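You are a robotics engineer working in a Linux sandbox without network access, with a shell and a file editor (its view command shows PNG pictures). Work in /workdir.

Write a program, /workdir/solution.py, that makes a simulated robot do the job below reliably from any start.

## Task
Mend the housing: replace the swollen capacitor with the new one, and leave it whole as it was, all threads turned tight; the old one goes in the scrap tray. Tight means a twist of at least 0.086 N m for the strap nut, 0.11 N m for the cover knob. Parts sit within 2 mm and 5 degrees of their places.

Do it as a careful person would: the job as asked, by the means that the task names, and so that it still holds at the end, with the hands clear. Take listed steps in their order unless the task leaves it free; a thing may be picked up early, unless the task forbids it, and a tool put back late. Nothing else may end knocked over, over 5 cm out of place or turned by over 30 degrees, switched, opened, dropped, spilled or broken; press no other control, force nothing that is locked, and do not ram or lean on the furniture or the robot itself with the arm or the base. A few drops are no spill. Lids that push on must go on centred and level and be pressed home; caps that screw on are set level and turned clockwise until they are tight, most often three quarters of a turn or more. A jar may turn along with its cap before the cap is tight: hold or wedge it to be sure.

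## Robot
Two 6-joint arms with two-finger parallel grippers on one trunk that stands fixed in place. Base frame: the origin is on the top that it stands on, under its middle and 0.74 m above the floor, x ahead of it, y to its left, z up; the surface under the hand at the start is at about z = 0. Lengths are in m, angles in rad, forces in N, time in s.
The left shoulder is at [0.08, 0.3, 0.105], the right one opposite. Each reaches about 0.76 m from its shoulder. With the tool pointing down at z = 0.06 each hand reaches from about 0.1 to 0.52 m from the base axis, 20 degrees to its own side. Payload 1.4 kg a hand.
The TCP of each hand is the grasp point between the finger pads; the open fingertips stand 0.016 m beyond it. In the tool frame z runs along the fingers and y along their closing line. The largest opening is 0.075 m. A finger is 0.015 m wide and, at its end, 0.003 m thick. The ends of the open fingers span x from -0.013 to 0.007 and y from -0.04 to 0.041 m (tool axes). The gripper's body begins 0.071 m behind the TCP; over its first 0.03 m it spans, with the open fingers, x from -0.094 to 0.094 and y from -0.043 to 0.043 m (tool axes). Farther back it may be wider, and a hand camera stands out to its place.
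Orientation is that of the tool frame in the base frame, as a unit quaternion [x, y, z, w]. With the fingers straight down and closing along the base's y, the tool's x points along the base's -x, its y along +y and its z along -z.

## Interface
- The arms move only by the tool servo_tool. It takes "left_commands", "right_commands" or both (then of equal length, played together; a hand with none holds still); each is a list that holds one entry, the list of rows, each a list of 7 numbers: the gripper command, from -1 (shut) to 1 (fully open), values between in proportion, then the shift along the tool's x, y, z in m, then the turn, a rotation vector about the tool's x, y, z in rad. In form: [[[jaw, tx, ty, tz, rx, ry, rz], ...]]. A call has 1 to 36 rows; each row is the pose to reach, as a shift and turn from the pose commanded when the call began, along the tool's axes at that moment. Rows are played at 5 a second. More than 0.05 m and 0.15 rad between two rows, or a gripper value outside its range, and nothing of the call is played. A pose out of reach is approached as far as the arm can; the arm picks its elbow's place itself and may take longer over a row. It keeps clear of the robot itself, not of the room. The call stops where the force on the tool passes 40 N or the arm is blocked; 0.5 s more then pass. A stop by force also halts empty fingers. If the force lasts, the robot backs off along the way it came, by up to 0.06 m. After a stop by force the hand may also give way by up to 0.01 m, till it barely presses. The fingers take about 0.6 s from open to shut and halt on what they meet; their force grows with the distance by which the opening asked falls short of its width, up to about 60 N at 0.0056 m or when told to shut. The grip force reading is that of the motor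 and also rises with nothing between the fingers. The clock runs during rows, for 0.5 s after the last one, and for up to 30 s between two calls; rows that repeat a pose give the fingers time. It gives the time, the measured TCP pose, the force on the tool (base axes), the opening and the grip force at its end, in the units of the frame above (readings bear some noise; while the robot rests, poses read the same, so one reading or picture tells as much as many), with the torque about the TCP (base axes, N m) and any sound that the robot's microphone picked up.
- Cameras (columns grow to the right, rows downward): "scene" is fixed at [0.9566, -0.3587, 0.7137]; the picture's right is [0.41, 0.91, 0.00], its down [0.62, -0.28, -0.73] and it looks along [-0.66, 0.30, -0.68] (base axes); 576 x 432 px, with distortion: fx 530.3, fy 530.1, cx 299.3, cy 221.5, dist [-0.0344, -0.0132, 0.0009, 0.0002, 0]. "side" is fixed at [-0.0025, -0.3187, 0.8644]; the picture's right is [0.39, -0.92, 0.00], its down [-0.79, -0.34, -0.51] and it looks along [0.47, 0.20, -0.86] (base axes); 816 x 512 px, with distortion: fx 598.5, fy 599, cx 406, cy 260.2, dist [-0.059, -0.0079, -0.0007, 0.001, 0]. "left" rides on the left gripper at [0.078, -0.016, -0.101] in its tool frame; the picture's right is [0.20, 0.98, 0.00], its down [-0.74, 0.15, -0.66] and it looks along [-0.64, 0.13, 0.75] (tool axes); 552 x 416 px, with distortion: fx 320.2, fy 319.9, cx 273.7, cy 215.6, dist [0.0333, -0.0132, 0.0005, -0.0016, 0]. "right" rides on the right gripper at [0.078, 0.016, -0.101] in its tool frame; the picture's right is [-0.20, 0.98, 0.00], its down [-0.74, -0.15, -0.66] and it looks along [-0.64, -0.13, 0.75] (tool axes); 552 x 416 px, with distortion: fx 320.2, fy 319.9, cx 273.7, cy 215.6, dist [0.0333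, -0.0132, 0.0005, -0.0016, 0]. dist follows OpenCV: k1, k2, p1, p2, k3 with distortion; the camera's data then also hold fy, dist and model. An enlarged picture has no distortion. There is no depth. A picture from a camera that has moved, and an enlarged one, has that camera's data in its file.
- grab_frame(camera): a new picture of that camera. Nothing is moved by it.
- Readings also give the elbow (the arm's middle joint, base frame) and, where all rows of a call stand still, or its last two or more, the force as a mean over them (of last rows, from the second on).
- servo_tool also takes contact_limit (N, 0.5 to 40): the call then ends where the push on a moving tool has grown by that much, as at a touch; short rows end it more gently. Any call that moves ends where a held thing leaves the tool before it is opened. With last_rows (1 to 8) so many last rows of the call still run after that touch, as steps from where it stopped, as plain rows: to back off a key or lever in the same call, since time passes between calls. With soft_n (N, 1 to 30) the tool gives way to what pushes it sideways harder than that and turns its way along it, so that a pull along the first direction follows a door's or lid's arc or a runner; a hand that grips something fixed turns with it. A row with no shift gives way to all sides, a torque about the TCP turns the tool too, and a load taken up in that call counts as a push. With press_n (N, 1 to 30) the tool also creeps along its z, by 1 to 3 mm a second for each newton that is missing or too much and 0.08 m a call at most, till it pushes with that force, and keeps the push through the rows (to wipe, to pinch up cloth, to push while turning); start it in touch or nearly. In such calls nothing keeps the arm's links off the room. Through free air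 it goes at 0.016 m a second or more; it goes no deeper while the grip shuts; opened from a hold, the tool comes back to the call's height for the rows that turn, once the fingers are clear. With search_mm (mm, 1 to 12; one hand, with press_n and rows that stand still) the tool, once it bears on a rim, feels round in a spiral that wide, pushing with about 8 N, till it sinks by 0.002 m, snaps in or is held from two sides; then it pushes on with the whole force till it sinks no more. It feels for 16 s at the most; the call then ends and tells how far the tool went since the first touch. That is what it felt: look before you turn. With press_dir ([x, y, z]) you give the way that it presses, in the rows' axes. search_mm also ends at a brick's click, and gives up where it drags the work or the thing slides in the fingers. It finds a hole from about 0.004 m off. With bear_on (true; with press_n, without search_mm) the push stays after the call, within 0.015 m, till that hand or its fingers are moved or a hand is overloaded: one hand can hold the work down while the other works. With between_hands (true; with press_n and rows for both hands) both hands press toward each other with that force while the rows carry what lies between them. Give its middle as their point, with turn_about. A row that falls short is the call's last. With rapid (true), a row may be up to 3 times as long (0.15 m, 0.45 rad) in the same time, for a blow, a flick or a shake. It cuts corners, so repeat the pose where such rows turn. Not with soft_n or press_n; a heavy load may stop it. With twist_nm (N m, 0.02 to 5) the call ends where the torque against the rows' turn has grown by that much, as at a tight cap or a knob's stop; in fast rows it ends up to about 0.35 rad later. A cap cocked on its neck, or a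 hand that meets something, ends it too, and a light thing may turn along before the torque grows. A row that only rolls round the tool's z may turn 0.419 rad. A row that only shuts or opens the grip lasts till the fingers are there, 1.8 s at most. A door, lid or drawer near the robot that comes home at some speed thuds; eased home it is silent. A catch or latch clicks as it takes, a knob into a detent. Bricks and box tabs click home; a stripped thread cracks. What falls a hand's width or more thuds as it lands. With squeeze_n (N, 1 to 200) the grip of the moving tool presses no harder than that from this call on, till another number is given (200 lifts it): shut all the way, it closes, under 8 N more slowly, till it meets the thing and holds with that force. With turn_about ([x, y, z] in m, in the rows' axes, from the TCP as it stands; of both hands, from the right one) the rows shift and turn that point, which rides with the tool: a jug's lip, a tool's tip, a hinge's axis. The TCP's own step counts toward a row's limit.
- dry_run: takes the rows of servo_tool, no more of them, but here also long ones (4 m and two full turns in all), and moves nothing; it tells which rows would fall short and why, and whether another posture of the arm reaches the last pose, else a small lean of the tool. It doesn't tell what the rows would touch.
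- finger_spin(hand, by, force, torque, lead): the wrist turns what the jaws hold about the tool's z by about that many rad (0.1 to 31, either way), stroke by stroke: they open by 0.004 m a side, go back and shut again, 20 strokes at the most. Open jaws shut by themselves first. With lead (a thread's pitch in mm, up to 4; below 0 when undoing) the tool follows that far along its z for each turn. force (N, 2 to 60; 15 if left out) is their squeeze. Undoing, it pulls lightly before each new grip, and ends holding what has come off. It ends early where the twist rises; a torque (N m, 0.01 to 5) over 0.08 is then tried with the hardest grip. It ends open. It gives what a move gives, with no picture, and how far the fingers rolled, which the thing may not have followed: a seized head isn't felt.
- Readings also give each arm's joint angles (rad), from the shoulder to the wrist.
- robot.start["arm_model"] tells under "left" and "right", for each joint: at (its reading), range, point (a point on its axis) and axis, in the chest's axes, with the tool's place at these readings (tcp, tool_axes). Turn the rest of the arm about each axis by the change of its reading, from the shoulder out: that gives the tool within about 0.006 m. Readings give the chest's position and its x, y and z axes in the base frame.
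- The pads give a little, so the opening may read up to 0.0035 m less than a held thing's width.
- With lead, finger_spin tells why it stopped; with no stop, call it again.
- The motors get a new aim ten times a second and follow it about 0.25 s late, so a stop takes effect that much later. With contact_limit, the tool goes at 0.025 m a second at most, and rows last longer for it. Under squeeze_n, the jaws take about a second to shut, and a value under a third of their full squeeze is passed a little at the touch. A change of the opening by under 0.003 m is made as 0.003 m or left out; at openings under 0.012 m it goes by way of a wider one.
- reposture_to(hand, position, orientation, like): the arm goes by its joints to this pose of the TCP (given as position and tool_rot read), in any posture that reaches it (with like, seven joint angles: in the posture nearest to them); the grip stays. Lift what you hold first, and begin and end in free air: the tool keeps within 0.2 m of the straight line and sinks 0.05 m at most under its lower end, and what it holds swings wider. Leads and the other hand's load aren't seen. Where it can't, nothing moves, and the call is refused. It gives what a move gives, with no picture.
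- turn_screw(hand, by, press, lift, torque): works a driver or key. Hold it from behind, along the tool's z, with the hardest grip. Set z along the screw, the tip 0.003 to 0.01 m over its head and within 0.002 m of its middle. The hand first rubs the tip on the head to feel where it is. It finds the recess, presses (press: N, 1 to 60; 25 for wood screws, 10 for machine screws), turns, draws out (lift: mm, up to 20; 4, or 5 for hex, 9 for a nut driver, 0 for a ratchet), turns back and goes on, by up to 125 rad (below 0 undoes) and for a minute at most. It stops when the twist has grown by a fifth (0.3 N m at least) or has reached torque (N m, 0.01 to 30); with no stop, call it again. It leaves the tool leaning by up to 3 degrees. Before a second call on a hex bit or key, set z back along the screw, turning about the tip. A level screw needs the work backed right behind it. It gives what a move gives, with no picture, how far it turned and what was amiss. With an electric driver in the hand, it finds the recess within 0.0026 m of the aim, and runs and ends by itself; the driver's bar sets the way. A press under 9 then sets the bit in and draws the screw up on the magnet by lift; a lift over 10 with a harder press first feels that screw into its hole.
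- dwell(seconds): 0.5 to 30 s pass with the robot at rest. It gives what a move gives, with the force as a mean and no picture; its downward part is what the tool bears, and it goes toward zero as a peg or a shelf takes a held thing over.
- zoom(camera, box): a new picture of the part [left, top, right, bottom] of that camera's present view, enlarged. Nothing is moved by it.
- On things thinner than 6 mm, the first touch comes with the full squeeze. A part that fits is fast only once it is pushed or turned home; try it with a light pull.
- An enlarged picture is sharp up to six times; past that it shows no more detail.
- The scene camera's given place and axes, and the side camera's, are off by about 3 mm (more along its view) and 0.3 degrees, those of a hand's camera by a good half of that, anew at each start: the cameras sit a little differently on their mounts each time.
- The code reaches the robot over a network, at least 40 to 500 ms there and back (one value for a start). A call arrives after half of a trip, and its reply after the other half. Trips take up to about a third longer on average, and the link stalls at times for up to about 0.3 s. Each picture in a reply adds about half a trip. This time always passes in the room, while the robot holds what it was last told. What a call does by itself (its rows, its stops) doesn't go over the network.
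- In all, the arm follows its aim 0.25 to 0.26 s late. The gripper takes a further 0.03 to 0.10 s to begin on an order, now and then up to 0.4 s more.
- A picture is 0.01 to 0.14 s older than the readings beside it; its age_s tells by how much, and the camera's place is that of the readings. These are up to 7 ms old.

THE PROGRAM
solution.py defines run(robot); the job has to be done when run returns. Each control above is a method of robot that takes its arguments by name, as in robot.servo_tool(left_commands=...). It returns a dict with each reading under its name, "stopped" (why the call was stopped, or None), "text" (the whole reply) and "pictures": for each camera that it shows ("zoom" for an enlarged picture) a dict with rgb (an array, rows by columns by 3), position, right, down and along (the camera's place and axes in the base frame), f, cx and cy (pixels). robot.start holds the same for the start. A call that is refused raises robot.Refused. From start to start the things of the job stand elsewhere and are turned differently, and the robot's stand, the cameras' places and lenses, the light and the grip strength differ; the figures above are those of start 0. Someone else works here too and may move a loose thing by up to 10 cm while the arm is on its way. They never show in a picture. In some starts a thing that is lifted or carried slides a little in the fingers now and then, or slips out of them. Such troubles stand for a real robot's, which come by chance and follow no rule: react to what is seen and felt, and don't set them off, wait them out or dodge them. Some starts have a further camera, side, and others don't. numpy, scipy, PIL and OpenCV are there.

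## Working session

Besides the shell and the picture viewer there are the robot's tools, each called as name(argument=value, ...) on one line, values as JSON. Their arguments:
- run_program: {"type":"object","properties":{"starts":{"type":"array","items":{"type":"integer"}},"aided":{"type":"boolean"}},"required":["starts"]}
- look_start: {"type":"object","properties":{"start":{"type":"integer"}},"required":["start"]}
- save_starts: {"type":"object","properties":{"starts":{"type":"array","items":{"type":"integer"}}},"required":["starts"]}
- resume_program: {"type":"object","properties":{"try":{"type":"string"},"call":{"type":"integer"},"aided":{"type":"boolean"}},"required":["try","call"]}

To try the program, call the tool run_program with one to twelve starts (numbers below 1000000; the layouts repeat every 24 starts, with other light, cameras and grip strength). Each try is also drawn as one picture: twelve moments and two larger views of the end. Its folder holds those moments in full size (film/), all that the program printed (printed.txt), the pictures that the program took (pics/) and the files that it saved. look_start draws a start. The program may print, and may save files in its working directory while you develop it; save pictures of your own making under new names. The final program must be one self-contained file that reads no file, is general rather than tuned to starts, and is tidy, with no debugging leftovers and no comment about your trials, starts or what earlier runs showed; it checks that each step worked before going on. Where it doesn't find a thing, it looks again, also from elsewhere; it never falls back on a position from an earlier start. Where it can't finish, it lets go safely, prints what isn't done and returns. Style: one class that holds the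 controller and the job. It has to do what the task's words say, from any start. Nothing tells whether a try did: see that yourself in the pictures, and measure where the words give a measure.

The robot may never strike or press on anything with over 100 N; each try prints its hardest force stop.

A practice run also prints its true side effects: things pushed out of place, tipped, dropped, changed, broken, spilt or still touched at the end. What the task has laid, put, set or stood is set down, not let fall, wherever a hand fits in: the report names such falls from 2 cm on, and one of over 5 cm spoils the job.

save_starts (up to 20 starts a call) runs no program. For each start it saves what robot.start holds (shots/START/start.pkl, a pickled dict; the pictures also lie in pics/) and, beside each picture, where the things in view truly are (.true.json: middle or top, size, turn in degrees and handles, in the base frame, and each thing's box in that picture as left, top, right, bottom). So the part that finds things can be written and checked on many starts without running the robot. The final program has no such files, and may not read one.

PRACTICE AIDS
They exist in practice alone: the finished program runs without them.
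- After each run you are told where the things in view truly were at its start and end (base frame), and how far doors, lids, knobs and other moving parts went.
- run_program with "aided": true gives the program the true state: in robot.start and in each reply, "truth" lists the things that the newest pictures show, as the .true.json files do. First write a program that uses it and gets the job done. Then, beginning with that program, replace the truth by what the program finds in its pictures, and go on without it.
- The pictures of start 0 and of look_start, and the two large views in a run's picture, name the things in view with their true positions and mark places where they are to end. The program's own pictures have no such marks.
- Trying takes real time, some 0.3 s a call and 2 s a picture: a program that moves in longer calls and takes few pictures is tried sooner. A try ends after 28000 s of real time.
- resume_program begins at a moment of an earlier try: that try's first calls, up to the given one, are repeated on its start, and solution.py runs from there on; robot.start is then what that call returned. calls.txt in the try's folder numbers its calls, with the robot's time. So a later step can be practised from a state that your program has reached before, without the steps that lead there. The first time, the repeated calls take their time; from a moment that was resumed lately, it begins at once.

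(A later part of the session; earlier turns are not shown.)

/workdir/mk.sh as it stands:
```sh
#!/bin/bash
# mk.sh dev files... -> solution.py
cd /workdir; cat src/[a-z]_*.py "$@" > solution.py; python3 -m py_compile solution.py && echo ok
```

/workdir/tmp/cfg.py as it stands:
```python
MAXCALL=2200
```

```bash
cd /workdir && cat dev/mix.py; cat tmp/r.sh
```

```text
# ---- development only
import pickle, time, traceback, glob, io, os, gzip
np.set_printoptions(precision=1, suppress=True, linewidth=170)
KINDS={k:globals()[k] for k in 'HOUSING TRAY BOARD LEAFLET COVER KNOB NUT STRAP CAPACITOR SWOLLEN'.split()}
class Pk(pickle.Pickler):
    def persistent_id(s,o): return next((k for k,v in KINDS.items() if v is o),None)
class Un(pickle.Unpickler):
    def persistent_load(s,k): return KINDS[k]
class Cut(Exception): pass
class Proxy:
    def __init__(s,robot): s.r=robot; s.start=robot.start; s.Refused=robot.Refused; s.n=0; s.truth={}
    def __getattr__(s,k):
        f=getattr(s.r,k)
        def g(**a):
            if s.n>MAXCALL: raise Cut()
            r=f(**a); s.n+=1
            for k,t in enumerate(r.get('truth') or []): s.truth[t['name']+(str(k%2) if 'nut' in t['name'] else '')]=t
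            return r
        return g
FITS=[]; _fit=fit_shape
def fit_shape(views,shape,*a,**k):
    f=_fit(views,shape,*a,**k); f.view=views[0]; f.shape=shape; FITS.append(f); del FITS[:-200]; return f
TRACE=open('trace.txt','w'); LOG=open('log.pkl','wb'); LASTV=[None]
def record(*x): Pk(LOG).dump(x); LOG.flush()
class Dev(Job):
    def __init__(s,robot,resume=None):
        robot=Proxy(robot); s.first=0; s.nv=0; s.t0=time.time()
        if resume:
            d=Un(gzip.open('/workdir/runs/%s/%d.ck'%resume,'rb')).load(); robot.start=dict(robot.start,**d.pop('start')); robot.n=d.pop('n'); vars(s).update(dict(barred=[],sounds='',leeway=.033),**d); [(vars(t).setdefault('misses',0),vars(t).setdefault('doubts',0),vars(t).setdefault('fallen',True if t.holder=='table' and t.local is not None and (t.local[2,2]<.7 or not t.sure) else False)) for t in s.things.values()]; s.robot=robot; s.first=resume[1]+(resume[0]<'039' and resume[1]>2)
            for a in s.arms.values(): a.skin=hand_skin(a.mount)
            s.cells=lattice((0.15, 0), 0.7, 0.005); vars(s).setdefault('beyond',s.bare&False)
        else: super().__init__(robot)
    def log(s,*a): print('%d %.0f'%(s.robot.n,s.reading['t']),*a,file=TRACE,flush=True)
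    def checkpoint(s,name):
        d={k:v for k,v in vars(s).items() if k not in('robot','t0','cells')}; d['reading']={k:v for k,v in s.reading.items() if k!='pictures'}
        for a in s.arms.values(): a.lens.rgb=a.lens.image=a.lens.blind=None
        with gzip.open('%s.ck'%name,'wb',1) as f: Pk(f).dump(dict(d,start=dict(s.robot.start,pictures=dict.fromkeys(s.robot.start['pictures'])),n=s.robot.n))
    def steps(s):
        def wrap_(k,words,step):
            def f(*a):
                if s.first<=k:
                    s.first=k+1; s.checkpoint(k); s.log('== STEP',k,words,'real %.0f'%(time.time()-s.t0))
                try: return step(*a)
                except (Mishap,Unfinished) as e:
                    s.log('!!',type(e).__name__,str(e)[:90],'@','>'.join(x.name for x in traceback.extract_tb(e.__traceback__)[1:] if x.name not in('g','f'))); s.checkpoint(100+s.robot.n); raise
            return f
        return [(w,wrap_(k,w,st),*n) for k,(w,st,*n) in enumerate(super().steps())][s.first:LAST]
    def look(s,*a,**k):
        v=super().look(*a,**k); v.n=s.nv=s.nv+1; v.call=s.robot.n; LASTV[0]=v
        d={k:x for k,x in vars(v).items() if k not in('image','rgb','blind')}
        record('view',dict(d,rgb=cv2.imencode('.png',v.rgb)[1],blind=cv2.imencode('.png',v.blind)[1],mount=s.camera_mount(),truth=s.robot.truth)); return v
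    def command(s,rows,bound=False,**o):
        try: return super().command(rows,bound,**o)
        finally:
            r=s.reading; h=s.arm.side; extra=[l for l in r['text'].split('\n') if 'heard' in l or 'short' in l]
            record('call',dict(n=s.robot.n,side=h,rows=rows,o=o,tool=s.tool(),lead=s.arm.lead,housing=s.housing(),rd={k:v for k,v in r.items() if k not in('pictures','truth')}))
            if extra or r['stopped'] and 'torque grew' not in r['stopped']: s.log('   call',str(r['stopped'])[:70],*[x[-90:] for x in extra],'F',np.array(r[h+'_wrist_force']))
    def play(s,path,jaw=None,**o):
        who=sys._getframe(1).f_code.co_name; who='lift' if who=='draw_back' and sys._getframe(3).f_code.co_name=='draw_out' else 'seat' if who=='slide' and sys._getframe(2).f_code.co_name=='seat' else who
        if DROP and s.held and len(path)>1+(who=='approach') and who in('approach','lift','seat'):
            if not hasattr(s,'rng'): s.rng=np.random.default_rng(int(s.robot.start['pictures']['scene']['rgb'].sum())+SEED if s.robot.start['pictures']['scene'] else SEED); s.drops=0
            if s.drops<DROP['most'] and s.rng.random()<DROP.get(s.held.name.split()[0],0)*DROP.get(who,1):
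                s.drops+=1; k=s.rng.integers(1,len(path)); super().play(path[:k]); s.log(' DROP',who,s.held.name,s.middle(s.held)*1e3)
                s.robot.servo_tool(**{s.arm.side+'_commands':[[[jaw_for(s.gap()+.008),0,0,0,0,0,0]]]}); s.set_jaw(); s.set_jaw(); path=path[k:]
        return super().play(path,jaw,**o)
    def press(s,goal,depth,*a,**k):
        h=super().press(goal,depth,*a,**k); s.log('  press %.0f -> %.1f'%(depth*1e3,h*1e3),'off',difference(s.tool(),goal)[:2]*1e3,'F',s.value('wrist_force'),sys._getframe(1).f_code.co_name); return h
    def follow(s,poses,**o):
        r=super().follow(poses,**o)
        if sys._getframe(1).f_code.co_name=='close': s.log('  rock h %.1f'%((s.tool()[2,3]-poses[-1][2,3])*1e3+1),'F',s.value('wrist_force'))
        return r
    def grasp(s,t,w):
        s.log(' grasp',t.name,'lean %.0f r %.0f elbow %.2f'%(np.arccos(-s.tool()[2,2])/DEG,s.reach(s.tool()[:3,3])*1e3,s.joints()[2]),'tip',carry(inverse(s.place(t))@s.tool(),TIP)*1e3,(inverse(s.place(t))@s.tool())[:3,1]*100)
        super().grasp(t,w); s.log('   gap %.1f/%.1f'%(s.gap()*1e3,w*1e3))
    def missed(s,t,w): s.log('   MISS gap %.1f/%.1f'%(s.gap()*1e3,w*1e3)); super().missed(t,w)
    def reach_into(s,t,aim): s.log('  reach_into'); super().reach_into(t,aim)
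    def turning_range(s,t):
        r=super().turning_range(t); s.log('  range lean %.2f span %.2f'%(r[0],r[2]-r[1])); return r
    def release(s,holder,place,o):
        s.log(' release',s.held.name,holder,place[:3,3]*1e3,'tilt %.0f'%(np.arccos(min(1,place[2,2]))/DEG)); super().release(holder,place,o)
    def stroke(s,t,grip,a,b,rise,pull=0.0,*x,**k):
        r=super().stroke(t,grip,a,b,rise,pull,*x,**k); d=carry(s.tool(),TIP)-s.place_on_thread(t)-t.kind.hold*EZ
        s.log('  %s %.2f pull %.0f raised %.1f d%s gap %.1f Tz %.2f'%('stroke' if k.get('bound') else 'back',s.hand_yaw()-a,pull*1e3,t.raised*1e3,d*1e3,s.gap()*1e3,s.value('wrist_torque')[2]),'STOP' if r else '')
        return r
import sys
def traced(name,what):
    def g(s,*a,**k):
        t=s.things['housing'] if what=='housing' else s.held if what=='held' else a[0] if what=='arg' else None
        if t and t.local is None: t=None; what_=None
        else: what_=what
        FITS.clear(); P=(t.local if what=='held' else s.place(t)) if t else None; r='raised'
        try: r=getattr(Job,name)(s,*a,**k); return r
        finally:
            out=''; v=LASTV[0]
            if t: Q=t.local if what=='held' else s.place(t); d=difference(Q,P); out='%s d%s r%s'%(t.name,d[:3]*1e3,d[3:]/DEG)
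            F=[f for f in FITS if f.view.rgb is v.rgb]
            if F:
                f=next((f for f in F if t and np.allclose(f.place[:3,3],t.local[:3,3])),None) or max(F[-(3 if name=='sight_seated' else 12):],key=lambda f:f.support)
                im=v.rgb.copy(); im[v.blind>0]=(im[v.blind>0]*.7+[40,0,40]).astype(np.uint8)
                for u in trace(f.view,f.shape,f.place)[1]: cv2.circle(im,tuple(np.round(u*16).astype(int)),16,(0,255,0),-1,cv2.LINE_AA,4)
                cv2.imwrite('v%03d.jpg'%v.n,im[...,::-1]); out+=' sup %.2f n%d v%d'%(f.support,f.count,v.n)
            if t and v: record('sight',dict(fn=name,name=t.name,kind=t.kind,prior=P,after=Q,v=v.n,square=getattr(t,'square',None)))
            if what_ in('arg','housing'):
                m=s.middle(t); c=[x for n,x in s.robot.truth.items() if 'centre' in x and {'old':'swollen','housing':'brown'}.get(t.name.split()[0],t.name.split()[0]) in n and not(t.name=='cover' and 'knob' in n)]
                if c:
                    x=min(c,key=lambda x:np.linalg.norm(m-x['centre'])); out+=' err%s'%((m-x['centre'])*1e3).round()
                    if x['tilt'] or Q[2,2]<.99: out+=' tilt %.0f/%.0f'%(np.arccos(min(1,Q[2,2]))/DEG,x['tilt'])
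            if what=='housing' and s.sightings: out+=' mis %.0f'%s.sightings[-1].misfit
            s.log('  '+name,'' if r is True or r is np.True_ or r is None else 'h %.1f tilt %.1f'%(r[0]*1e3,r[1]/DEG) if isinstance(r,tuple) else str(r),out); FITS.clear()
    setattr(Dev,name,g)
for n,w in(('sight_housing','housing'),('scan_housing','housing'),('sight_held','held'),('sight','arg'),('make_out','arg'),('spot','arg'),('sight_flat','arg'),('find_camera',None),('check_face','arg'),('check_seat','arg'),('sight_seated','arg')):
    if hasattr(Job,n): traced(n,w)
RESUME=None; LAST=None; DROP=None; SEED=1; MAXCALL=1e9
def run(robot):
    j=Dev(robot,RESUME)
    try: j.mend()
    except Cut: pass
    finally: j.log('== END')
# r.sh run step [last]: build for a resume
cd /workdir; echo "RESUME=('$1',$2); LAST=${3:-None}" > tmp/cfg.py; ./mk.sh dev/mix.py tmp/cfg.py $4; grep -m1 "STEP $2 " runs/$1/trace.txt
```

```bash
cd /workdir && grep -n -m1 -B12 -A40 '!!' runs/058_start159/trace.txt | cut -c1-170
```

```text
225-390 728   stroke -2.94 pull 0 raised 1.0 d[-1.4  2.1  0.7] gap 15.7 Tz 0.03 
226-391 731   back 2.94 pull 0 raised 0.6 d[1.  1.  0.4] gap 23.7 Tz -0.03 
227-393 740   stroke -2.66 pull 0 raised 0.6 d[-1.6  1.  -0.1] gap 16.3 Tz -0.03 STOP
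228-394 743   back 2.66 pull 0 raised 0.3 d[ 1.  -2.3  0.5] gap 24.3 Tz -0.02 
229-397 746   stroke -0.11 pull 0 raised 0.3 d[ 0.9  0.8 -1.1] gap 16.0 Tz 0.09 
230-398 747   stroke -0.09 pull 0 raised 0.3 d[ 0.9  0.8 -1.1] gap 15.7 Tz 0.14 
231-399 748   stroke -0.08 pull 0 raised 0.3 d[ 0.8  0.5 -1.1] gap 15.7 Tz 0.25 
232-402 750   sight_housing  housing d[ 0.1 -0.   0. ] r[0. 0. 0.] sup 0.80 n318 v59 err[ 6. -1. -1.] mis 4
233-403 750   sight_seated h 0.7 tilt 0.8 nut 2 d[ 0. -0.  0.] r[0. 0. 0.] sup 0.72 n97 v60 err[ 6.  0. -0.]
234-403 750 == STEP 14 fit the nut 1 real 542
235-403 750   range lean 0.22 span 3.33
236-406 755   sight False nut 1 d[0. 0. 0.] r[0. 0. 0.] sup 0.00 n97 v61 err[56. 21. -1.]
237:406 755 !! Mishap the nut 1 is not where it was @ put_on>fetch>pick
238-414 762   make_out  nut 1 d[  21.1 -127.4   22.7] r[83.9 18.8  8.2] sup 0.59 n78 v65 err[ 43. -70. -42.] tilt 86/0
239-414 762   spot  nut 1 d[  21.1 -127.4   22.7] r[83.9 18.8  8.2] err[ 43. -70. -42.] tilt 86/0
240-414 762 !! Mishap the nut 1 lies where the hand cannot take it @ put_on>fetch>stand_up>first_grip
241-416 794   check_seat  nut 1 d[0. 0. 0.] r[0. 0. 0.] err[ 43. -70. -42.] tilt 86/0
242-420 795   make_out  nut 1 d[ 0.7 -0.2 -1.5] r[-1.7 -0.5  0.1] sup 0.75 n98 v68 err[ 43. -70. -43.] tilt 84/0
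243-420 795   spot  nut 1 d[ 0.7 -0.2 -1.5] r[-1.7 -0.5  0.1] err[ 43. -70. -43.] tilt 84/0
244-420 795 !! Mishap the nut 1 lies where the hand cannot take it @ put_on>fetch>stand_up>first_grip
245-422 828   check_seat  nut 1 d[0. 0. 0.] r[0. 0. 0.] err[ 43. -70. -43.] tilt 84/0
246-426 829   make_out  nut 1 d[  3.2 -11.4   2.9] r[170.9  55.1  -2.5] sup 0.63 n98 v71 err[ 43. -70. -42.] tilt 96/0
247-426 829   spot  nut 1 d[  3.2 -11.4   2.9] r[170.9  55.1  -2.5] err[ 43. -70. -42.] tilt 96/0
248-426 829 !! Mishap the nut 1 lies where the hand cannot take it @ put_on>fetch>stand_up>first_grip
249-428 862   check_seat  nut 1 d[0. 0. 0.] r[0. 0. 0.] err[ 43. -70. -42.] tilt 96/0
250-432 862   make_out  nut 1 d[ 0.5 -0.7 -1.8] r[-0.1 -0.  -0.1] sup 0.51 n98 v74 err[ 43. -71. -44.] tilt 96/0
251-432 862   spot  nut 1 d[ 0.5 -0.7 -1.8] r[-0.1 -0.  -0.1] err[ 43. -71. -44.] tilt 96/0
252-432 862 !! Mishap the nut 1 lies where the hand cannot take it @ put_on>fetch>stand_up>first_grip
253-434 895   check_seat  nut 1 d[0. 0. 0.] r[0. 0. 0.] err[ 43. -71. -44.] tilt 96/0
254-438 896   make_out  nut 1 d[ 0.1  0.9 -0.4] r[ 0.2  0.  -0.1] sup 0.56 n98 v77 err[ 44. -70. -44.] tilt 96/0
255-438 896   spot  nut 1 d[ 0.1  0.9 -0.4] r[ 0.2  0.  -0.1] err[ 44. -70. -44.] tilt 96/0
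256-438 896 !! Mishap the nut 1 lies where the hand cannot take it @ put_on>fetch>stand_up>first_grip
257-440 929   check_seat  nut 1 d[0. 0. 0.] r[0. 0. 0.] err[ 44. -70. -44.] tilt 96/0
258-444 930   make_out  nut 1 d[-0.5  0.   0.8] r[-0.1 -0.   0.2] sup 0.62 n78 v80 err[ 43. -70. -43.] tilt 96/0
259-444 930   spot  nut 1 d[-0.5  0.   0.8] r[-0.1 -0.   0.2] err[ 43. -70. -43.] tilt 96/0
260-444 930 !! Mishap the nut 1 lies where the hand cannot take it @ put_on>fetch>stand_up>first_grip
261-446 963   check_seat  nut 1 d[0. 0. 0.] r[0. 0. 0.] err[ 43. -70. -43.] tilt 96/0
262-450 964   make_out  nut 1 d[-0.5 -0.5  0.4] r[ 0.  -0.  -0.2] sup 0.58 n98 v83 err[ 43. -70. -43.] tilt 96/0
263-450 964   spot  nut 1 d[-0.5 -0.5  0.4] r[ 0.  -0.  -0.2] err[ 43. -70. -43.] tilt 96/0
264-450 964 !! Mishap the nut 1 lies where the hand cannot take it @ put_on>fetch>stand_up>first_grip
265-452 996   check_seat  nut 1 d[0. 0. 0.] r[0. 0. 0.] err[ 43. -70. -43.] tilt 96/0
266-456 997   make_out  nut 1 d[-3.4 11.4 -1.2] r[-171.4  -54.6    2.5] sup 0.57 n98 v86 err[ 43. -70. -43.] tilt 84/0
267-456 997   spot  nut 1 d[-3.4 11.4 -1.2] r[-171.4  -54.6    2.5] err[ 43. -70. -43.] tilt 84/0
268-456 997 !! Mishap the nut 1 lies where the hand cannot take it @ put_on>fetch>stand_up>first_grip
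269-458 1030   check_seat  nut 1 d[0. 0. 0.] r[0. 0. 0.] err[ 43. -70. -43.] tilt 84/0
270-462 1031   make_out  nut 1 d[  3.8 -10.9   1. ] r[171.3  54.8  -2.5] sup 0.54 n98 v89 err[ 43. -70. -43.] tilt 96/0
271-462 1031   spot  nut 1 d[  3.8 -10.9   1. ] r[171.3  54.8  -2.5] err[ 43. -70. -43.] tilt 96/0
272-462 1031 !! Mishap the nut 1 lies where the hand cannot take it @ put_on>fetch>stand_up>first_grip
273-464 1064   check_seat  nut 1 d[0. 0. 0.] r[0. 0. 0.] err[ 43. -70. -43.] tilt 96/0
274-468 1065   make_out  nut 1 d[-4.  11.4  0. ] r[-171.1  -55.2    2.5] sup 0.63 n98 v92 err[ 43. -70. -42.] tilt 84/0
275-468 1065   spot  nut 1 d[-4.  11.4  0. ] r[-171.1  -55.2    2.5] err[ 43. -70. -42.] tilt 84/0
276-468 1065 !! Mishap the nut 1 lies where the hand cannot take it @ put_on>fetch>stand_up>first_grip
277-470 1098   check_seat  nut 1 d[0. 0. 0.] r[0. 0. 0.] err[ 43. -70. -42.] tilt 84/0
```

```bash
cd /workdir && grep -h ' grasp new' -A1 runs/05[678]_start*/trace.txt | grep -v '^--' | paste - - | cut -c1-170 | awk '{$1="";$2="";print}' | head -80
```

```text
  grasp new capacitor lean 28 r 548 elbow 0.94 tip [ 0.2 3.9 25.8] [100. -0.8 -0.1] 33 54 gap 37.1/37.5
  grasp new capacitor lean 8 r 215 elbow 2.25 tip [-2.3 3.8 19.7] [ -0.6 8.3 -99.7] 61 111 gap 37.1/37.0
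  grasp new capacitor lean 51 r 199 elbow 2.85 tip [ 0.1 1.6 22.3] [-100. -2.7 -0.5] 83 142 gap 37.4/37.5
  grasp new capacitor lean 10 r 276 elbow 2.15 tip [-0.9 0.6 24. ] [100. 3. -0.2] 30 61 gap 37.4/37.5
  grasp new capacitor lean 51 r 429 elbow 1.84 tip [-1.9 -2.6 22.4] [100. 0.4 -0.2] 52 103 gap 37.1/37.5
  grasp new capacitor lean 28 r 544 elbow 0.96 tip [-0. 1.1 25.3] [100. -1.3 0.3] 31 51 gap 37.3/37.5
  grasp new capacitor lean 49 r 230 elbow 2.43 tip [ 0.3 1. 22.6] [-100. 1. -0.1] 52 100 gap 37.3/37.5
  grasp new capacitor lean 10 r 276 elbow 2.12 tip [-0.2 -0. 24.2] [100. 0. -0.3] 32 50 gap 37.2/37.5
  grasp new capacitor lean 49 r 245 elbow 2.67 tip [ 0.2 3.7 23.3] [99.9 0.3 -3.2] 54 85 gap 37.4/37.5
  grasp new capacitor lean 1 r 153 elbow 2.46 tip [ 0.7 0.4 25.1] [100. -0.9 0.5] 102 147 gap 37.2/37.5
  grasp new capacitor lean 0 r 157 elbow 2.44 tip [ 0. 0.2 24.4] [100. -1. -0.4] 148 198 gap 37.2/37.5
  grasp new capacitor lean 51 r 171 elbow 2.60 tip [ 0.5 -0.7 22.4] [100. -1. 0.3] 170 226 gap 37.4/37.5
  grasp new capacitor lean 56 r 207 elbow 2.76 tip [-0.1 0.7 22.2] [-100. 2.1 -0.4] 29 48 gap 37.3/37.5
  grasp new capacitor lean 40 r 183 elbow 2.78 tip [-0.6 -0.5 22.9] [99.6 8.9 -2.2] 29 46 gap 37.5/37.5
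  grasp new capacitor lean 28 r 541 elbow 0.93 tip [-0.5 5.7 26.8] [100. -0.9 0.1] 31 51 gap 37.2/37.5
  grasp new capacitor lean 51 r 215 elbow 2.47 tip [-0. 0.4 21.7] [-100. 0. -0.1] 53 104 gap 37.2/37.5
  grasp new capacitor lean 28 r 558 elbow 0.77 tip [ 1.8 -1.1 18.3] [ 0.2 1.2 100. ] 32 56 gap 36.2/37.0
  grasp new capacitor lean 51 r 343 elbow 2.14 tip [-0. -1.2 22.9] [100. -1.7 0.3] 54 105 gap 37.2/37.5
  grasp new capacitor lean 13 r 308 elbow 1.71 tip [-0.2 1.8 19.2] [ 0.6 20.7 97.8] 29 38 gap 37.8/37.0
  grasp new capacitor lean 51 r 348 elbow 2.44 tip [ 0.6 -1.9 22.2] [100. 1. 0.1] 50 65 gap 37.3/37.5
  grasp new capacitor lean 49 r 197 elbow 2.53 tip [-0.4 4.9 21.6] [-100. 0.3 -0.2] 29 39 gap 37.1/37.5
  grasp new capacitor lean 0 r 186 elbow 2.37 tip [-0.3 0.1 18.1] [ 0. -0.4 -100. ] 27 36 gap 36.0/37.0
  grasp new capacitor lean 1 r 183 elbow 2.37 tip [ 0.2 -0.4 18.6] [ -0.3 -0.4 -100. ] 44 57 gap 36.0/37.0
  grasp new capacitor lean 51 r 432 elbow 1.75 tip [-0.2 0.8 22.1] [-100. 2.2 -0.4] 67 88 gap 37.3/37.5
  grasp new capacitor lean 53 r 647 elbow 0.74 tip [ 1.7 -2.2 19. ] [ 0.3 -3.6 -99.9] 48 80 gap 36.4/37.0
  grasp new capacitor lean 49 r 632 elbow 0.85 tip [ 1.4 5.2 20.2] [ 0.6 -2.6 -100. ] 72 116 gap 36.0/37.0
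  grasp new capacitor lean 51 r 473 elbow 1.56 tip [ 0.3 1.4 22. ] [-100. 2.4 -0.1] 95 150 gap 37.4/37.5
  grasp new capacitor lean 50 r 661 elbow 0.84 tip [ 3.7 0.2 18.8] [-0.3 20. 98. ] 35 45 gap 37.1/37.0
  grasp new capacitor lean 53 r 241 elbow 2.79 tip [ 0.1 -1. 22. ] [100. -0.4 -0. ] 52 71 gap 37.2/37.5
  grasp new capacitor lean 6 r 249 elbow 2.16 tip [-0.3 0.1 31.1] [-100. -0.1 -0. ] 312 575 gap 37.2/37.5
  grasp new capacitor lean 10 r 275 elbow 2.12 tip [-0.4 0.4 24.1] [100. 0.2 0. ] 29 53 gap 37.2/37.5
  grasp new capacitor lean 0 r 159 elbow 2.44 tip [-0.3 -0.4 24.7] [100. -0.8 -0.1] 74 118 gap 37.2/37.5
  grasp new capacitor lean 1 r 157 elbow 2.44 tip [ 0.4 0.3 24.3] [100. -1.1 0.3] 117 170 gap 37.2/37.5
  grasp new capacitor lean 0 r 155 elbow 2.45 tip [-0.3 0. 24.4] [100. -0.5 -0. ] 161 223 gap 37.2/37.5
  grasp new capacitor lean 1 r 157 elbow 2.44 tip [ 0.2 0.4 24.2] [100. -1.1 -0. ] 207 278 gap 37.2/37.5
  grasp new capacitor lean 1 r 154 elbow 2.45 tip [ 1.2 0.9 25.4] [99.9 -4.3 0. ] 252 331 gap 37.2/37.5
  grasp new capacitor lean 53 r 154 elbow 2.67 tip [ 1.1 -4.5 18.3] [100. -0.6 -1. ] 278 362 gap 37.2/37.5
  grasp new capacitor lean 6 r 211 elbow 2.30 tip [-0. 0.3 31.4] [-100. -0.3 0. ] 547 875 gap 37.2/37.5
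  grasp new capacitor lean 49 r 656 elbow 0.78 tip [-0.2 2.2 21.8] [-100. 0.7 -0. ] 33 43 gap 37.1/37.5
  grasp new capacitor lean 6 r 358 elbow 1.72 tip [-0.4 -0. 31.9] [-100. -0.1 0.2] 300 551 gap 37.1/37.5
  grasp new capacitor lean 1 r 189 elbow 2.38 tip [-0.1 0.3 18.5] [ 0.1 -1.5 -100. ] 27 39 gap 36.1/37.0
  grasp new capacitor lean 51 r 409 elbow 2.23 tip [ 0. 0.7 22.7] [-100. 2.6 -0.1] 48 71 gap 37.2/37.5
  grasp new capacitor lean 5 r 238 elbow 2.20 tip [-0. 0.1 30.8] [-100. -0.6 0.1] 348 640 gap 37.2/37.5
  grasp new capacitor lean 56 r 658 elbow 0.64 tip [ 3.1 4. 17.4] [ 0.9 -4. -99.9] 46 72 gap 36.3/37.0
  grasp new capacitor lean 51 r 430 elbow 2.15 tip [ 1. 2. 22.4] [-100. 1.8 -0.4] 68 106 gap 37.3/37.5
  grasp new capacitor lean 6 r 362 elbow 1.73 tip [ 1. -0.6 29.4] [-100. -0. -0.1] 334 645 gap 37.1/37.5
  grasp new capacitor lean 51 r 599 elbow 1.19 tip [-1.3 1.4 24.1] [-100. 3.1 0.1] 28 40 gap 37.4/37.5
  grasp new capacitor lean 6 r 366 elbow 1.66 tip [ 0.6 -0.3 31.1] [-100. -0.1 -0.2] 294 526 gap 37.0/37.5
  grasp new capacitor lean 1 r 241 elbow 2.25 tip [ 1.1 -0.8 24.3] [99.9 -4.7 0.2] 29 47 gap 37.4/37.5
  grasp new capacitor lean 51 r 241 elbow 2.51 tip [ 0.3 -1. 22.1] [100. 1.1 0.5] 48 73 gap 37.1/37.5
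  grasp new capacitor lean 6 r 252 elbow 2.16 tip [-1. 0.4 31.4] [-100. -0. 0.2] 339 695 gap 37.1/37.5
  grasp new capacitor lean 36 r 618 elbow 0.73 tip [ 2. -1.7 18.4] [ 0.3 -21.3 -97.7] 33 48 gap 37.9/37.0
  grasp new capacitor lean 51 r 416 elbow 2.21 tip [ 0.5 0.2 24. ] [-100. 1.7 -0.2] 55 81 gap 37.2/37.5
  grasp new capacitor lean 6 r 359 elbow 1.76 tip [ 1.6 0.7 28.6] [-100. 0.4 -0.5] 306 624 gap 37.2/37.5
  grasp new capacitor lean 10 r 143 elbow 2.60 tip [ 1.5 5.7 25.8] [-98.9 14.7 1.3] 34 47 gap 37.8/37.5
  grasp new capacitor lean 51 r 246 elbow 2.47 tip [-0.1 0.9 22.2] [-100. -1.5 0. ] 53 69 gap 37.1/37.5
  grasp new capacitor lean 6 r 254 elbow 2.12 tip [-0.1 -0.2 30.4] [-100. -0.2 0.2] 425 708 gap 37.1/37.5
  grasp new capacitor lean 0 r 238 elbow 2.07 tip [ 1.4 1.1 18.9] [ 0.4 1.1 -100. ] 29 38 gap 36.0/37.0
  grasp new capacitor lean 51 r 246 elbow 2.89 tip [ 0.4 1.2 22.8] [-100. 0.6 0.2] 49 80 gap 37.2/37.5
  grasp new capacitor lean 6 r 242 elbow 2.15 tip [ 0.2 -0.2 31.4] [-100. 0.1 -0.1] 336 623 gap 37.2/37.5
  grasp new capacitor lean 1 r 208 elbow 2.18 tip [-1.7 -0.9 19.1] [ -0.3 -1.8 -100. ] 29 38 gap 36.0/37.0
  grasp new capacitor lean 51 r 256 elbow 2.85 tip [-1.3 0.2 23.3] [-100. 0.1 0.5] 50 62 gap 37.4/37.5
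  grasp new capacitor lean 6 r 242 elbow 2.17 tip [-0.6 0.2 31. ] [-100. -0.1 0.1] 323 580 gap 37.1/37.5
  grasp new capacitor lean 56 r 686 elbow 0.52 tip [ 0.2 -3.9 28.3] [-96.2 -5. 26.9] 47 70 gap 37.6/37.5
  grasp new capacitor lean 51 r 419 elbow 1.31 tip [ 0.5 0. 22.3] [ 98.9 -4.4 -14.4] 70 113 gap 37.4/37.5
  grasp new capacitor lean 6 r 361 elbow 1.72 tip [ 0.9 0.2 31.9] [-100. 0.1 -0.4] 357 626 gap 37.1/37.5
  grasp new capacitor lean 10 r 276 elbow 2.12 tip [-1.4 -0.5 24.3] [100. 0.7 -0.1] 30 52 gap 37.2/37.5
  grasp new capacitor lean 0 r 163 elbow 2.43 tip [-0.8 -0.2 24.6] [100. -0.6 -0.5] 76 109 gap 37.2/37.5
  grasp new capacitor lean 51 r 427 elbow 1.83 tip [ 0.7 -1.4 22. ] [100. 0.8 0.1] 97 135 gap 37.2/37.5
  grasp new capacitor lean 6 r 212 elbow 2.31 tip [ 0.7 0.5 30.9] [-100. 0.1 -0.2] 354 638 call stopped in row 1 (left hand): the held thing left the too
  grasp new capacitor lean 28 r 216 elbow 2.53 tip [ 1.1 0.4 23.7] [ -3. -99.9 1. ] 375 664 gap 19.2/20.0
  grasp new capacitor lean 6 r 215 elbow 2.21 tip [ 0. -0.6 31.2] [100. 0.5 -0. ] 400 694 gap 37.2/37.5
  grasp new capacitor lean 58 r 656 elbow 0.72 tip [ 2.1 -0.9 16. ] [ 0.4 -3.6 -99.9] 48 74 gap 36.2/37.0
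  grasp new capacitor lean 51 r 448 elbow 2.08 tip [ 0.3 0.7 22.3] [-100. 0.7 0. ] 69 106 gap 37.2/37.5
  grasp new capacitor lean 6 r 351 elbow 1.79 tip [ 0. 0.1 31.1] [-100. -0.1 0.6] 335 648 gap 37.1/37.5
  grasp new capacitor lean 53 r 661 elbow 0.51 tip [ 3.6 -3.2 18.6] [ 13.2 3.8 -99. ] 32 45 gap 36.4/37.0
  grasp new capacitor lean 28 r 577 elbow 0.69 tip [ 3.2 -2.3 18. ] [ 0.2 0.7 -100. ] 60 82 gap 36.0/37.0
  grasp new capacitor lean 51 r 230 elbow 2.78 tip [-0.2 0.6 22.6] [-99.9 3.7 0.1] 79 111 gap 37.4/37.5
  grasp new capacitor lean 6 r 242 elbow 2.20 tip [-0.3 -0.2 30.7] [-100. -0.6 0.1] 342 631 gap 37.1/37.5
  grasp new capacitor lean 58 r 208 elbow 2.64 tip [ 0.3 6.6 21.1] [-99. -1.6 -14.2] 53 82 gap 37.0/37.5
```

```bash
cd /workdir && cat src/c_world.py; grep -l "lean 0 r 155" runs/05[678]_start*/trace.txt
```

```text
# ------------------------------------------------------------------ solids and the robot's own shape

# A solid is a pose and a size: a radius for a ball, radius and height for a cylinder, or the three sides of a box.

def drum(x, y, radius, low, high):
    return pose(np.array([x, y, (low + high) / 2]) * MM), np.array([radius, high - low]) * MM


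def brick(x, y, length, width, low, high, yaw=0.0):
    return upright(np.array([x, y, (low + high) / 2]) * MM, yaw), np.array([length, width, high - low]) * MM


def grown(box, margin):
    return box[0], box[1] + 2 * margin


def distances(points, solid):
    place, size = solid
    local = (points - place[:3, 3]) @ place[:3, :3]
    if len(size) == 1:
        return np.linalg.norm(local, axis=1) - size[0]
    if len(size) == 2:
        beyond = np.c_[np.hypot(local[:, 0], local[:, 1]) - size[0], np.abs(local[:, 2]) - size[1] / 2]
    else:
        beyond = np.abs(local) - size / 2
    return np.linalg.norm(beyond.clip(0), axis=1) + beyond.max(1).clip(max=0)


def skin(solid, spacing):
    """Points on the surface of a solid."""
    place, size = solid
    half = size / 2 if len(size) == 3 else np.r_[size[0], size[0], size[-1] / len(size)]
    grid = np.stack(np.meshgrid(*(np.linspace(-1, 1, int(2 * side / spacing) + 2) for side in half)), -1).reshape(-1, 3)
    grid = grid[np.abs(grid).max(1) == 1]
    if len(size) < 3:
        curved = grid[:, :4 - len(size)]
        curved[:] = unit(curved) * np.abs(curved).max(1, keepdims=True)
    return carry(place, grid * half)


def clearance(points, solids, horizon=0.03):
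    """The least distance from these points to the solids, as far as it is under the horizon."""
    low, high = points.min(0) - horizon, points.max(0) + horizon
    least = horizon
    for place, size in solids:
        half = np.abs(place[:3, :3]) @ (size / 2 if len(size) == 3 else np.r_[size[0], size[0], size[-1] / len(size)])
        if (place[:3, 3] + half > low).all() and (place[:3, 3] - half < high).all():
            near = points[(np.abs(points - place[:3, 3]) < half + least).all(1)]
            least = min(least, distances(near, (place, size)).min(initial=least))
    return least


def grounded(points, solids):
    """Points of the table, raised onto those solids over them that are low enough, or round and broad enough, to lie on."""
    heights = np.zeros(len(points))
    for solid in solids:
        top = solid[0][2, 3] + solid[1][-1] / 2
        if top < (0.08 if len(solid[1]) == 2 and solid[1][0] > 0.05 else 0.016):
            heights = np.maximum(heights, top * (distances(points + (top - MM) * EZ, solid) < 0))
    return points + heights[:, None] * EZ


MAST = [drum(0, 0, 47, 0, 90), (pose((-0.075, 0, 0.34), rot(-EY * 0.26)), np.array([0.032, 0.6]))]
LINK = 0.05  # radius of the arm's links
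FINGER = [(15.9, -6, 2.5), (-15.5, -32, 8), (-38, -55, 17), (-49, -96, 22), (-66, -96, 22)]  # z, back edge and thickness in mm


def finger_solids(gap):
    """Convex pieces that cover the fingers and the slide behind them, in the tool frame."""
    pieces = [corners((-0.096, -0.06, -0.09), (-0.003, 0.06, -0.066))]
    for side in (1, -1):
        slabs = [np.array([[x * MM, side * (gap / 2 + depth * MM), z * MM] for x in (7, back) for depth in (0, thick)])
                 for z, back, thick in FINGER]
        pieces += [np.vstack(pair) for pair in zip(slabs, slabs[1:])]
    return pieces


def hand_skin(mount):
    """Points on the hand in the tool frame, each with the way in which it moves as the fingers open."""
    depths, backs, thicknesses = np.array(FINGER[::-1]).T
    levels = np.r_[np.arange(15.9, -22, -3), np.arange(-26, -64, -6)]
    finger = np.vstack([skin(brick((7 + back) / 2, thick / 2, 7 - back, thick, z, z), (3.5 if z > -22 else 8) * MM)
                        for z, back, thick in zip(levels, np.interp(levels, depths, backs), np.interp(levels, depths, thicknesses))])
    finger = np.unique(finger, axis=0)
    stalk = np.linspace((0, 0, -0.1), mount[:3, 3] - 0.012 * mount[:3, 2], 8)
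    body = np.vstack([skin(brick(-44, 0, 104, 86, -90, -62), 14 * MM), skin(drum(-44, 0, 32, -150, -90), 20 * MM),
                      skin((mount @ pose((0, 0, -0.012)), np.full(3, 0.026)), 10 * MM), stalk + 0.008 * EZ])
    return np.vstack([np.c_[finger, np.ones(len(finger))], np.c_[finger * (1, -1, 1), -np.ones(len(finger))],
                      np.c_[body, np.zeros(len(body))]])


def link_points(points):
    """Points along the arm, from above the shoulder to the wrist."""
    return np.vstack([np.linspace(points[1], points[2], 7)[2:], np.linspace(points[2], points[3], 7)[1:], points[4:]])


def finger_outline(gap):
    def shape(eye):
        parts = []
        for side in (1, -1):
            def at(x, depth, z):
                return np.array([x * MM, side * (gap / 2 + depth * MM), z * MM])
            parts.append(edge(at(6, 3.3, 11), at(6, 7.7, -13), side * EY, 1))
            parts.append(edge(at(5, 0.3, 15.9), at(5, 1.7, 15.9), EZ, 1, 0.4 * MM))
            if side * eye[1] < gap / 2 - 6 * MM:
                parts.append(edge(at(-7.9, 0, 12), at(-27.1, 0.5, -10), -side * EY, 1))
                parts.append(edge(at(4, 0, 14.6), at(-2.5, 0, 14.6), -side * EY, 1))
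        return np.vstack(parts)
    return shape
runs/057_start140/trace.txt
```

```bash
cd /workdir && cat src/e_control.py
```

```text
# ------------------------------------------------------------------ the job

class Unfinished(Exception):
    """The job cannot go on."""


class Mishap(Exception):
    """A step went wrong and may be tried again."""


# What the readings miss, and where the housing stands: the joints' offsets, ripple and play, the shift and tilt of the arm's
# foot, the shift of the hand off its roll axis, the turn of its camera about the fingertips, and the housing's x, y and yaw.
BEND, FOOT, HAND, CAMERA, SITE = slice(0, 19), slice(19, 24), slice(24, 27), slice(27, 30), slice(30, 33)
FIX_DOUBT = np.r_[np.r_[1.2, 1.2, 1.2, 2, 2, 3, [0.25] * 12, 0.05] * DEG, [5 * MM] * 3, [0.7 * DEG] * 2,
                  MM, MM, 0.3 * MM, [0.2 * DEG] * 3, 4 * MM, 4 * MM, 0.05]
FLEX = np.array([0, 0.05, 0.12, 0.33, 1.1, 0]) * DEG  # how far each joint gives for each N m
PLAY = np.array([-0.12, 0, 0, 0, 0, 0]) * DEG  # how far each joint stays behind its motor
SLACK = np.array([3.5, 6.5, 9, 5.5, 2, 4]) * 1e-3  # how far each joint trails its command
STRETCHED = 0.9  # the angle of the elbow under which the arm is slow to settle
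ROLLS = np.array([0, 0.5, -0.5, 1, -1, 1.3, -1.3, 1.55, -1.55, 1.8, -1.8])  # yaws of the hand from the outward direction
WIDE = 0.075
FAR = 0.68  # the distance from the arm's base beyond which the fingers do not get well round a thing
HOVER = 0.024  # the height over a part of the housing at which the hand arrives and leaves
# Steps round a seat that has been missed, in ever other directions and slowly widening.
PROBES = [(1 + count / 12) * level(2.4 * count) for count in range(13)]


class Job:
    def __init__(self, robot):
        self.robot = robot
        self.reading = robot.start
        self.arms = {side: self.read_arm(side) for side in ("left", "right")}
        self.arm = self.arms["right"]
        self.things = {}
        self.held = None
        self.sightings = []
        self.reserved = {}
        self.barred = []  # postures in which taking or leaving a thing has just failed
        self.sounds = ""
        self.cells = lattice((0.15, 0), 0.7, 0.005)
        self.bare, self.beyond = np.zeros((2, len(self.cells)), bool)
        self.yaw_known = False
        self.leeway = 0.033  # how far the board may still be moved

    # -------------------------------------------------------------- readings

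    def read_arm(self, side):
        start = self.robot.start
        model = start["arm_model"][side]
        chest = pose(start["chest position"], np.array(start["chest axes"], float).T)
        limits = np.array(model["range"])[JOINTS]
        tool = pose(model["tcp"], Rotation.from_matrix(np.array(model["tool_axes"]).T).as_matrix())
        arm = SimpleNamespace(side=side, at=np.array(model["at"])[JOINTS], low=limits[:, 0], high=limits[:, 1],
                              points=carry(chest, np.array(model["point"])[JOINTS]), tool=chest @ tool,
                              axes=unit(np.array(model["axis"])[JOINTS]) @ chest[:3, :3].T, lens=make_view(start["pictures"][side]),
                              lens_shift=np.zeros(3), jaw=1.0, sense=0.0, lead=np.zeros(6), guess=0 * FIX_DOUBT, fix=0 * FIX_DOUBT)
        arm.mount = inverse(self.read_pose(arm)) @ arm.lens.pose
        arm.skin = hand_skin(arm.mount)
        return arm

    def receive(self, reading):
        self.reading = reading
        self.sounds += str(reading.get("heard", ""))

    def value(self, name, arm=None):
        return np.asarray(self.reading[f"{(arm or self.arm).side}_{name}"], float)

    def joints(self, arm=None):
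        return self.value("joint angles", arm)[JOINTS]

    def gap(self):
        return float(self.value("finger_gap"))

    def read_pose(self, arm=None):
        arm = arm or self.arm
        return pose(self.value("position", arm), chain(arm, self.joints(arm))[0][:3, :3])

    def fine_joints(self):
        """The joint readings, refined by the finer reading of the hand's position."""
        q = self.joints()
        tool, points, axes = chain(self.arm, q)
        return q + np.linalg.pinv(jacobian(tool[:3, 3], points, axes)[:3], 0.05) @ (self.value("position") - tool[:3, 3])

    def bending(self, q, sense):
        """How the corrections of the joints act on their angles."""
        return np.c_[np.eye(6), np.diag(np.sin(2 * q)), np.diag(np.cos(2 * q)), np.eye(6)[0] * sense]

    def true_arm(self, q, sense=None):
        """The arm's model with the corrections that hold near this posture."""
        arm, sense = self.arm, self.arm.sense if sense is None else sense
        error = FLEX * gravity_torques(*chain(arm, q)) + PLAY * sense + self.bending(q, sense) @ arm.fix[BEND]
        foot = nudged(pose(arm.points[0]), np.r_[arm.fix[FOOT], 0]) @ pose(-arm.points[0])
        return SimpleNamespace(at=arm.at - error, points=carry(foot, arm.points), axes=arm.axes @ foot[:3, :3].T,
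                               tool=foot @ arm.tool @ pose(arm.fix[HAND]), low=arm.low, high=arm.high)

    def true_chain(self, q, sense=None):
        return chain(self.true_arm(q, sense), q)

    def true_pose(self, q, read, sense):
        return self.true_chain(q, sense)[0] @ inverse(chain(self.arm, q)[0]) @ read

    def tool(self):
        """Where the hand truly is, as far as is known."""
        return self.true_pose(self.joints(), self.read_pose(), self.arm.sense)

    def camera_mount(self):
        return pose(TIP, rot(self.arm.fix[CAMERA])) @ pose(self.arm.lens_shift - TIP) @ self.arm.mount

    def housing(self):
        x, y, yaw = self.arm.fix[SITE]
        return upright((x, y, 0), yaw)

    def outward(self, point):
        return heading(point - self.arm.points[0])

    def hand_yaw(self):
        tool = self.tool()
        out = self.outward(tool[:3, 3])
        return out + wrap(facing(tool) - out)

    def reach(self, points, arm=None):
        """How far points lie from the arm's base, seen from above."""
        return np.linalg.norm((points - (arm or self.arm).points[0])[..., :2], axis=-1)

    def joints_for(self, goal, near=None, margin=0.04):
        """The joint readings at which the hand truly is at goal, or None."""
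        arm, q = self.arm, near
        if near is None:
            out, q = self.outward(goal[:3, 3]), arm.at.copy()
            q[0] += arm.axes[0, 2] * wrap(out - self.outward(arm.tool[:3, 3]))
            q[5] += np.sign(arm.axes[5, 2]) * wrap(facing(goal) - out)
            if not arm.low[5] - 0.5 < q[5] < arm.high[5] + 0.5:
                return None
        for _ in range(2):
            q = solve_joints(self.true_arm(q), goal, q, margin)
            if q is None:
                break
        return q

    # -------------------------------------------------------------- learning the arm's errors

    def note(self, view, place, information, flat=False):
        """Take a sighting of the housing, or of something flat on the table, into the arm's corrections."""
        turn = np.kron(np.eye(2), view.pose[:3, :3])
        self.sightings.append(SimpleNamespace(q=view.q, sense=view.sense, read=view.read, flat=flat,
                                              seen=inverse(view.pose) @ place, information=turn.T @ information @ turn))
        self.calibrate(view.q)
        self.place_view(view)
        return view.pose @ self.sightings[-1].seen

    def calibrate(self, near):
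        """Fit the corrections to all sightings, trusting most the recent ones from postures like this one."""
        arm = self.arm
        for _ in range(3):
            normal = np.diag(1 / FIX_DOUBT ** 2)
            target = normal @ (arm.guess - arm.fix)
            for age, sighting in enumerate(self.sightings[::-1]):
                tool, points, axes = self.true_chain(sighting.q, sighting.sense)
                tool = tool @ inverse(chain(arm, sighting.q)[0]) @ sighting.read
                camera = tool @ self.camera_mount()
                place = camera @ sighting.seen
                by_joints = jacobian(place[:3, 3], points, axes)
                by_turn = jacobian(place[:3, 3], carry(tool, TIP), tool[:3, :3].T)
                by_tilt = jacobian(place[:3, 3], points[:1], np.eye(3)[:2])
                rates = np.c_[by_joints @ self.bending(sighting.q, sighting.sense), np.eye(6)[:, :3], by_tilt,
                              np.eye(6)[:, :3] @ tool[:3, :3], by_turn, -np.eye(6)[:, [0, 1, 5]] * (not sighting.flat)]
                turn = np.kron(np.eye(2), camera[:3, :3])
                spread = np.linalg.inv(turn @ sighting.information @ turn.T + 1e-3 * np.eye(6))
                slack = (0.01 + min(0.09, 0.3 * np.abs(sighting.q - near).max() + 0.02 * age)) * DEG
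                doubt = [1, 1, 0.7 * MM, 0.5 * DEG, 0.5 * DEG, 10] if sighting.flat else [0.1 * MM] * 3 + [0.1 * DEG] * 3
                weight = np.linalg.inv(spread + by_joints @ by_joints.T * slack ** 2 + np.diag(doubt) ** 2)
                error = difference(flattened(place) if sighting.flat else self.housing(), place)
                sighting.misfit = error @ weight @ error
                weight /= 1 + sighting.misfit / 60
                normal += rates.T @ weight @ rates
                target += rates.T @ weight @ error
            arm.fix += np.linalg.solve(normal, target)

    def move_housing(self, place):
        """Take it that the housing now stands at this place, and keep what its sightings have taught."""
        place = flattened(place)
        change = inverse(self.housing()) @ place
        for sighting in self.sightings:
            if not sighting.flat:
                sighting.seen = sighting.seen @ change
        step = np.r_[place[:2, 3], heading(place[:3, 0])] - self.arm.fix[SITE]
        self.arm.guess[SITE] += step
        self.arm.fix[SITE] += step

    # -------------------------------------------------------------- moving

    def command(self, rows, bound=False, **options):
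        """Play rows, and keep track of how far each joint's command leads the joint; bound: something holds the hand."""
        arm, before = self.arm, self.fine_joints()
        aim = chain(arm, before + arm.lead)[0] @ pose(rows[-1][1:4], rot(rows[-1][4:]))
        self.receive(self.robot.servo_tool(**{f"{arm.side}_commands": [rows]}, **options))
        stopped = self.reading["stopped"]
        aimed = None if stopped else solve_joints(arm, aim, self.joints(), -0.1)
        if not stopped and (aimed is None or aimed[2] < STRETCHED or not bound and (np.abs(aimed - self.joints()) > SLACK + 0.02).any()):
            self.come_to_rest()
        elif stopped and self.held:
            self.receive(self.robot.dwell(seconds=1.5))
        after = self.fine_joints()
        arm.sense = float(np.clip(arm.sense + (after[0] - before[0]) / 0.003, -1, 1))
        arm.lead = np.zeros(6) if aimed is None else aimed - after
        if not bound:
            arm.lead = np.clip(arm.lead, -SLACK, SLACK)
        if self.held and self.gap() < 0.75 * min(self.held.width, self.held.kind.size.min()):
            name = self.held.name
            self.lose(self.held)
            raise Mishap(f"the {name} slipped out of the fingers")
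        if stopped and "twist_nm" not in options:
            raise Mishap(f"a move was cut short: {stopped}")
        return stopped

    def come_to_rest(self):
        for _ in range(6):
            before = self.value("position")
            self.receive(self.robot.dwell(seconds=0.5))
            if np.linalg.norm(self.value("position") - before) < 0.8 * MM:
                break

    def play(self, path, jaw=None, **options):
        """Move through these joint readings, taking up the joints' slack, after setting the jaw if that is given."""
        arm, rows, stopped = self.arm, [], None
        last, lead, poses = self.fine_joints(), np.clip(arm.lead, -SLACK, SLACK), []
        for q in path:
            lead, last = np.clip(lead + 1.5 * (q - last), -SLACK, SLACK), q
            poses.append(chain(arm, np.clip(q + lead, arm.low, arm.high))[0])
        if jaw is not None:
            arm.jaw, rows = jaw, [[jaw, 0, 0, 0, 0, 0, 0]]
        while (poses or rows) and not stopped:
            origin, last, turn = inverse(chain(arm, self.fine_joints() + arm.lead)[0]), np.eye(4), np.zeros(3)
            while poses:
                step = difference(origin @ poses[0], last)
                count = int(max(np.linalg.norm(step[:3]) / 0.048, np.linalg.norm(step[3:]) / (0.44 if "rapid" in options else 0.148))) + 1
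                if len(rows) + count > 36:
                    break
                for k in range(count):
                    row = nudged(last, step * (k + 1) / count)
                    turn = unwound(rotvec(row), turn)
                    rows.append([arm.jaw, *row[:3, 3].tolist(), *turn.tolist()])
                last = origin @ poses.pop(0)
            stopped, rows = self.command(rows, **options), []
        return stopped

    def straight(self, goal, pace=0.03, start=None, near=None, margin=0.005):
        """Joint readings along a straight line to goal, or None where the arm cannot follow it."""
        start, near = (self.tool(), self.joints()) if start is None else (start, near)
        step = difference(goal, start)
        count = int(max(np.linalg.norm(step[:3]) / pace, np.linalg.norm(step[3:]) / min(0.13, 20 * pace))) + 1
        path = []
        for k in range(count):
            near = self.joints_for(nudged(start, step * (k + 1) / count), near, margin)
            if near is None:
                return None
            path.append(near)
        return path

    def slide(self, goal, pace=0.02, **options):
        path = self.straight(goal, pace)
        if path is None:
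            raise Mishap("a place is out of the arm's reach")
        return self.play(path, **options)

    def follow(self, poses, **options):
        """Move through poses that lie close together."""
        q, path = self.joints(), []
        for goal in poses:
            q = self.joints_for(goal, q, 0.005)
            if q is None:
                raise Mishap("a place is out of the arm's reach")
            path.append(q)
        return self.play(path, **options)

    def draw_back(self, shift):
        """Move the hand as much of this shift as the arm can, or else straight up."""
        shifts = (share * way for way in (shift, np.linalg.norm(shift) * EZ) for share in (1, 0.8, 0.6, 0.3))
        self.play(next(filter(None, (self.straight(shifted(self.tool(), way), 0.01) for way in shifts)), []))

    def rise(self, height):
        self.draw_back(height * EZ)

    def off(self, goal, below=0.0):
        """How far the fingertips are from where this pose has them, or from up to this much below that."""
        error = carry(self.tool(), TIP) - carry(goal, TIP)
        return np.linalg.norm(error - np.clip(error[2], -below, 0) * EZ)

    def settle(self, goal, tolerance=0.5 * MM, tries=3):
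        """Creep to goal until the hand rests within tolerance of it."""
        for _ in range(tries):
            error = difference(goal, self.tool())
            if np.linalg.norm(error[:3]) + 0.03 * np.linalg.norm(error[3:]) < tolerance:
                break
            self.slide(goal, 0.01)

    def sweep(self, q0, q1):
        """Joint readings in even steps from one posture to another."""
        fine = [chain(self.arm, q0 + (q1 - q0) * share)[0] for share in np.linspace(0, 1, 9)]
        steps = np.array([difference(b, a) for a, b in zip(fine, fine[1:])])
        length = max(np.linalg.norm(steps[:, :3], axis=1).max() / 0.04, np.linalg.norm(steps[:, 3:], axis=1).max() / 0.13)
        count = int(max(8 * length, np.abs(q1 - q0).max() / 0.16)) + 1
        return [q0 + (q1 - q0) * (k + 1) / count for k in range(count)]

    def set_jaw(self, opening=None, **options):
        """Open the fingers to this width, or shut them."""
        self.play([], jaw_for(opening), **options)
```

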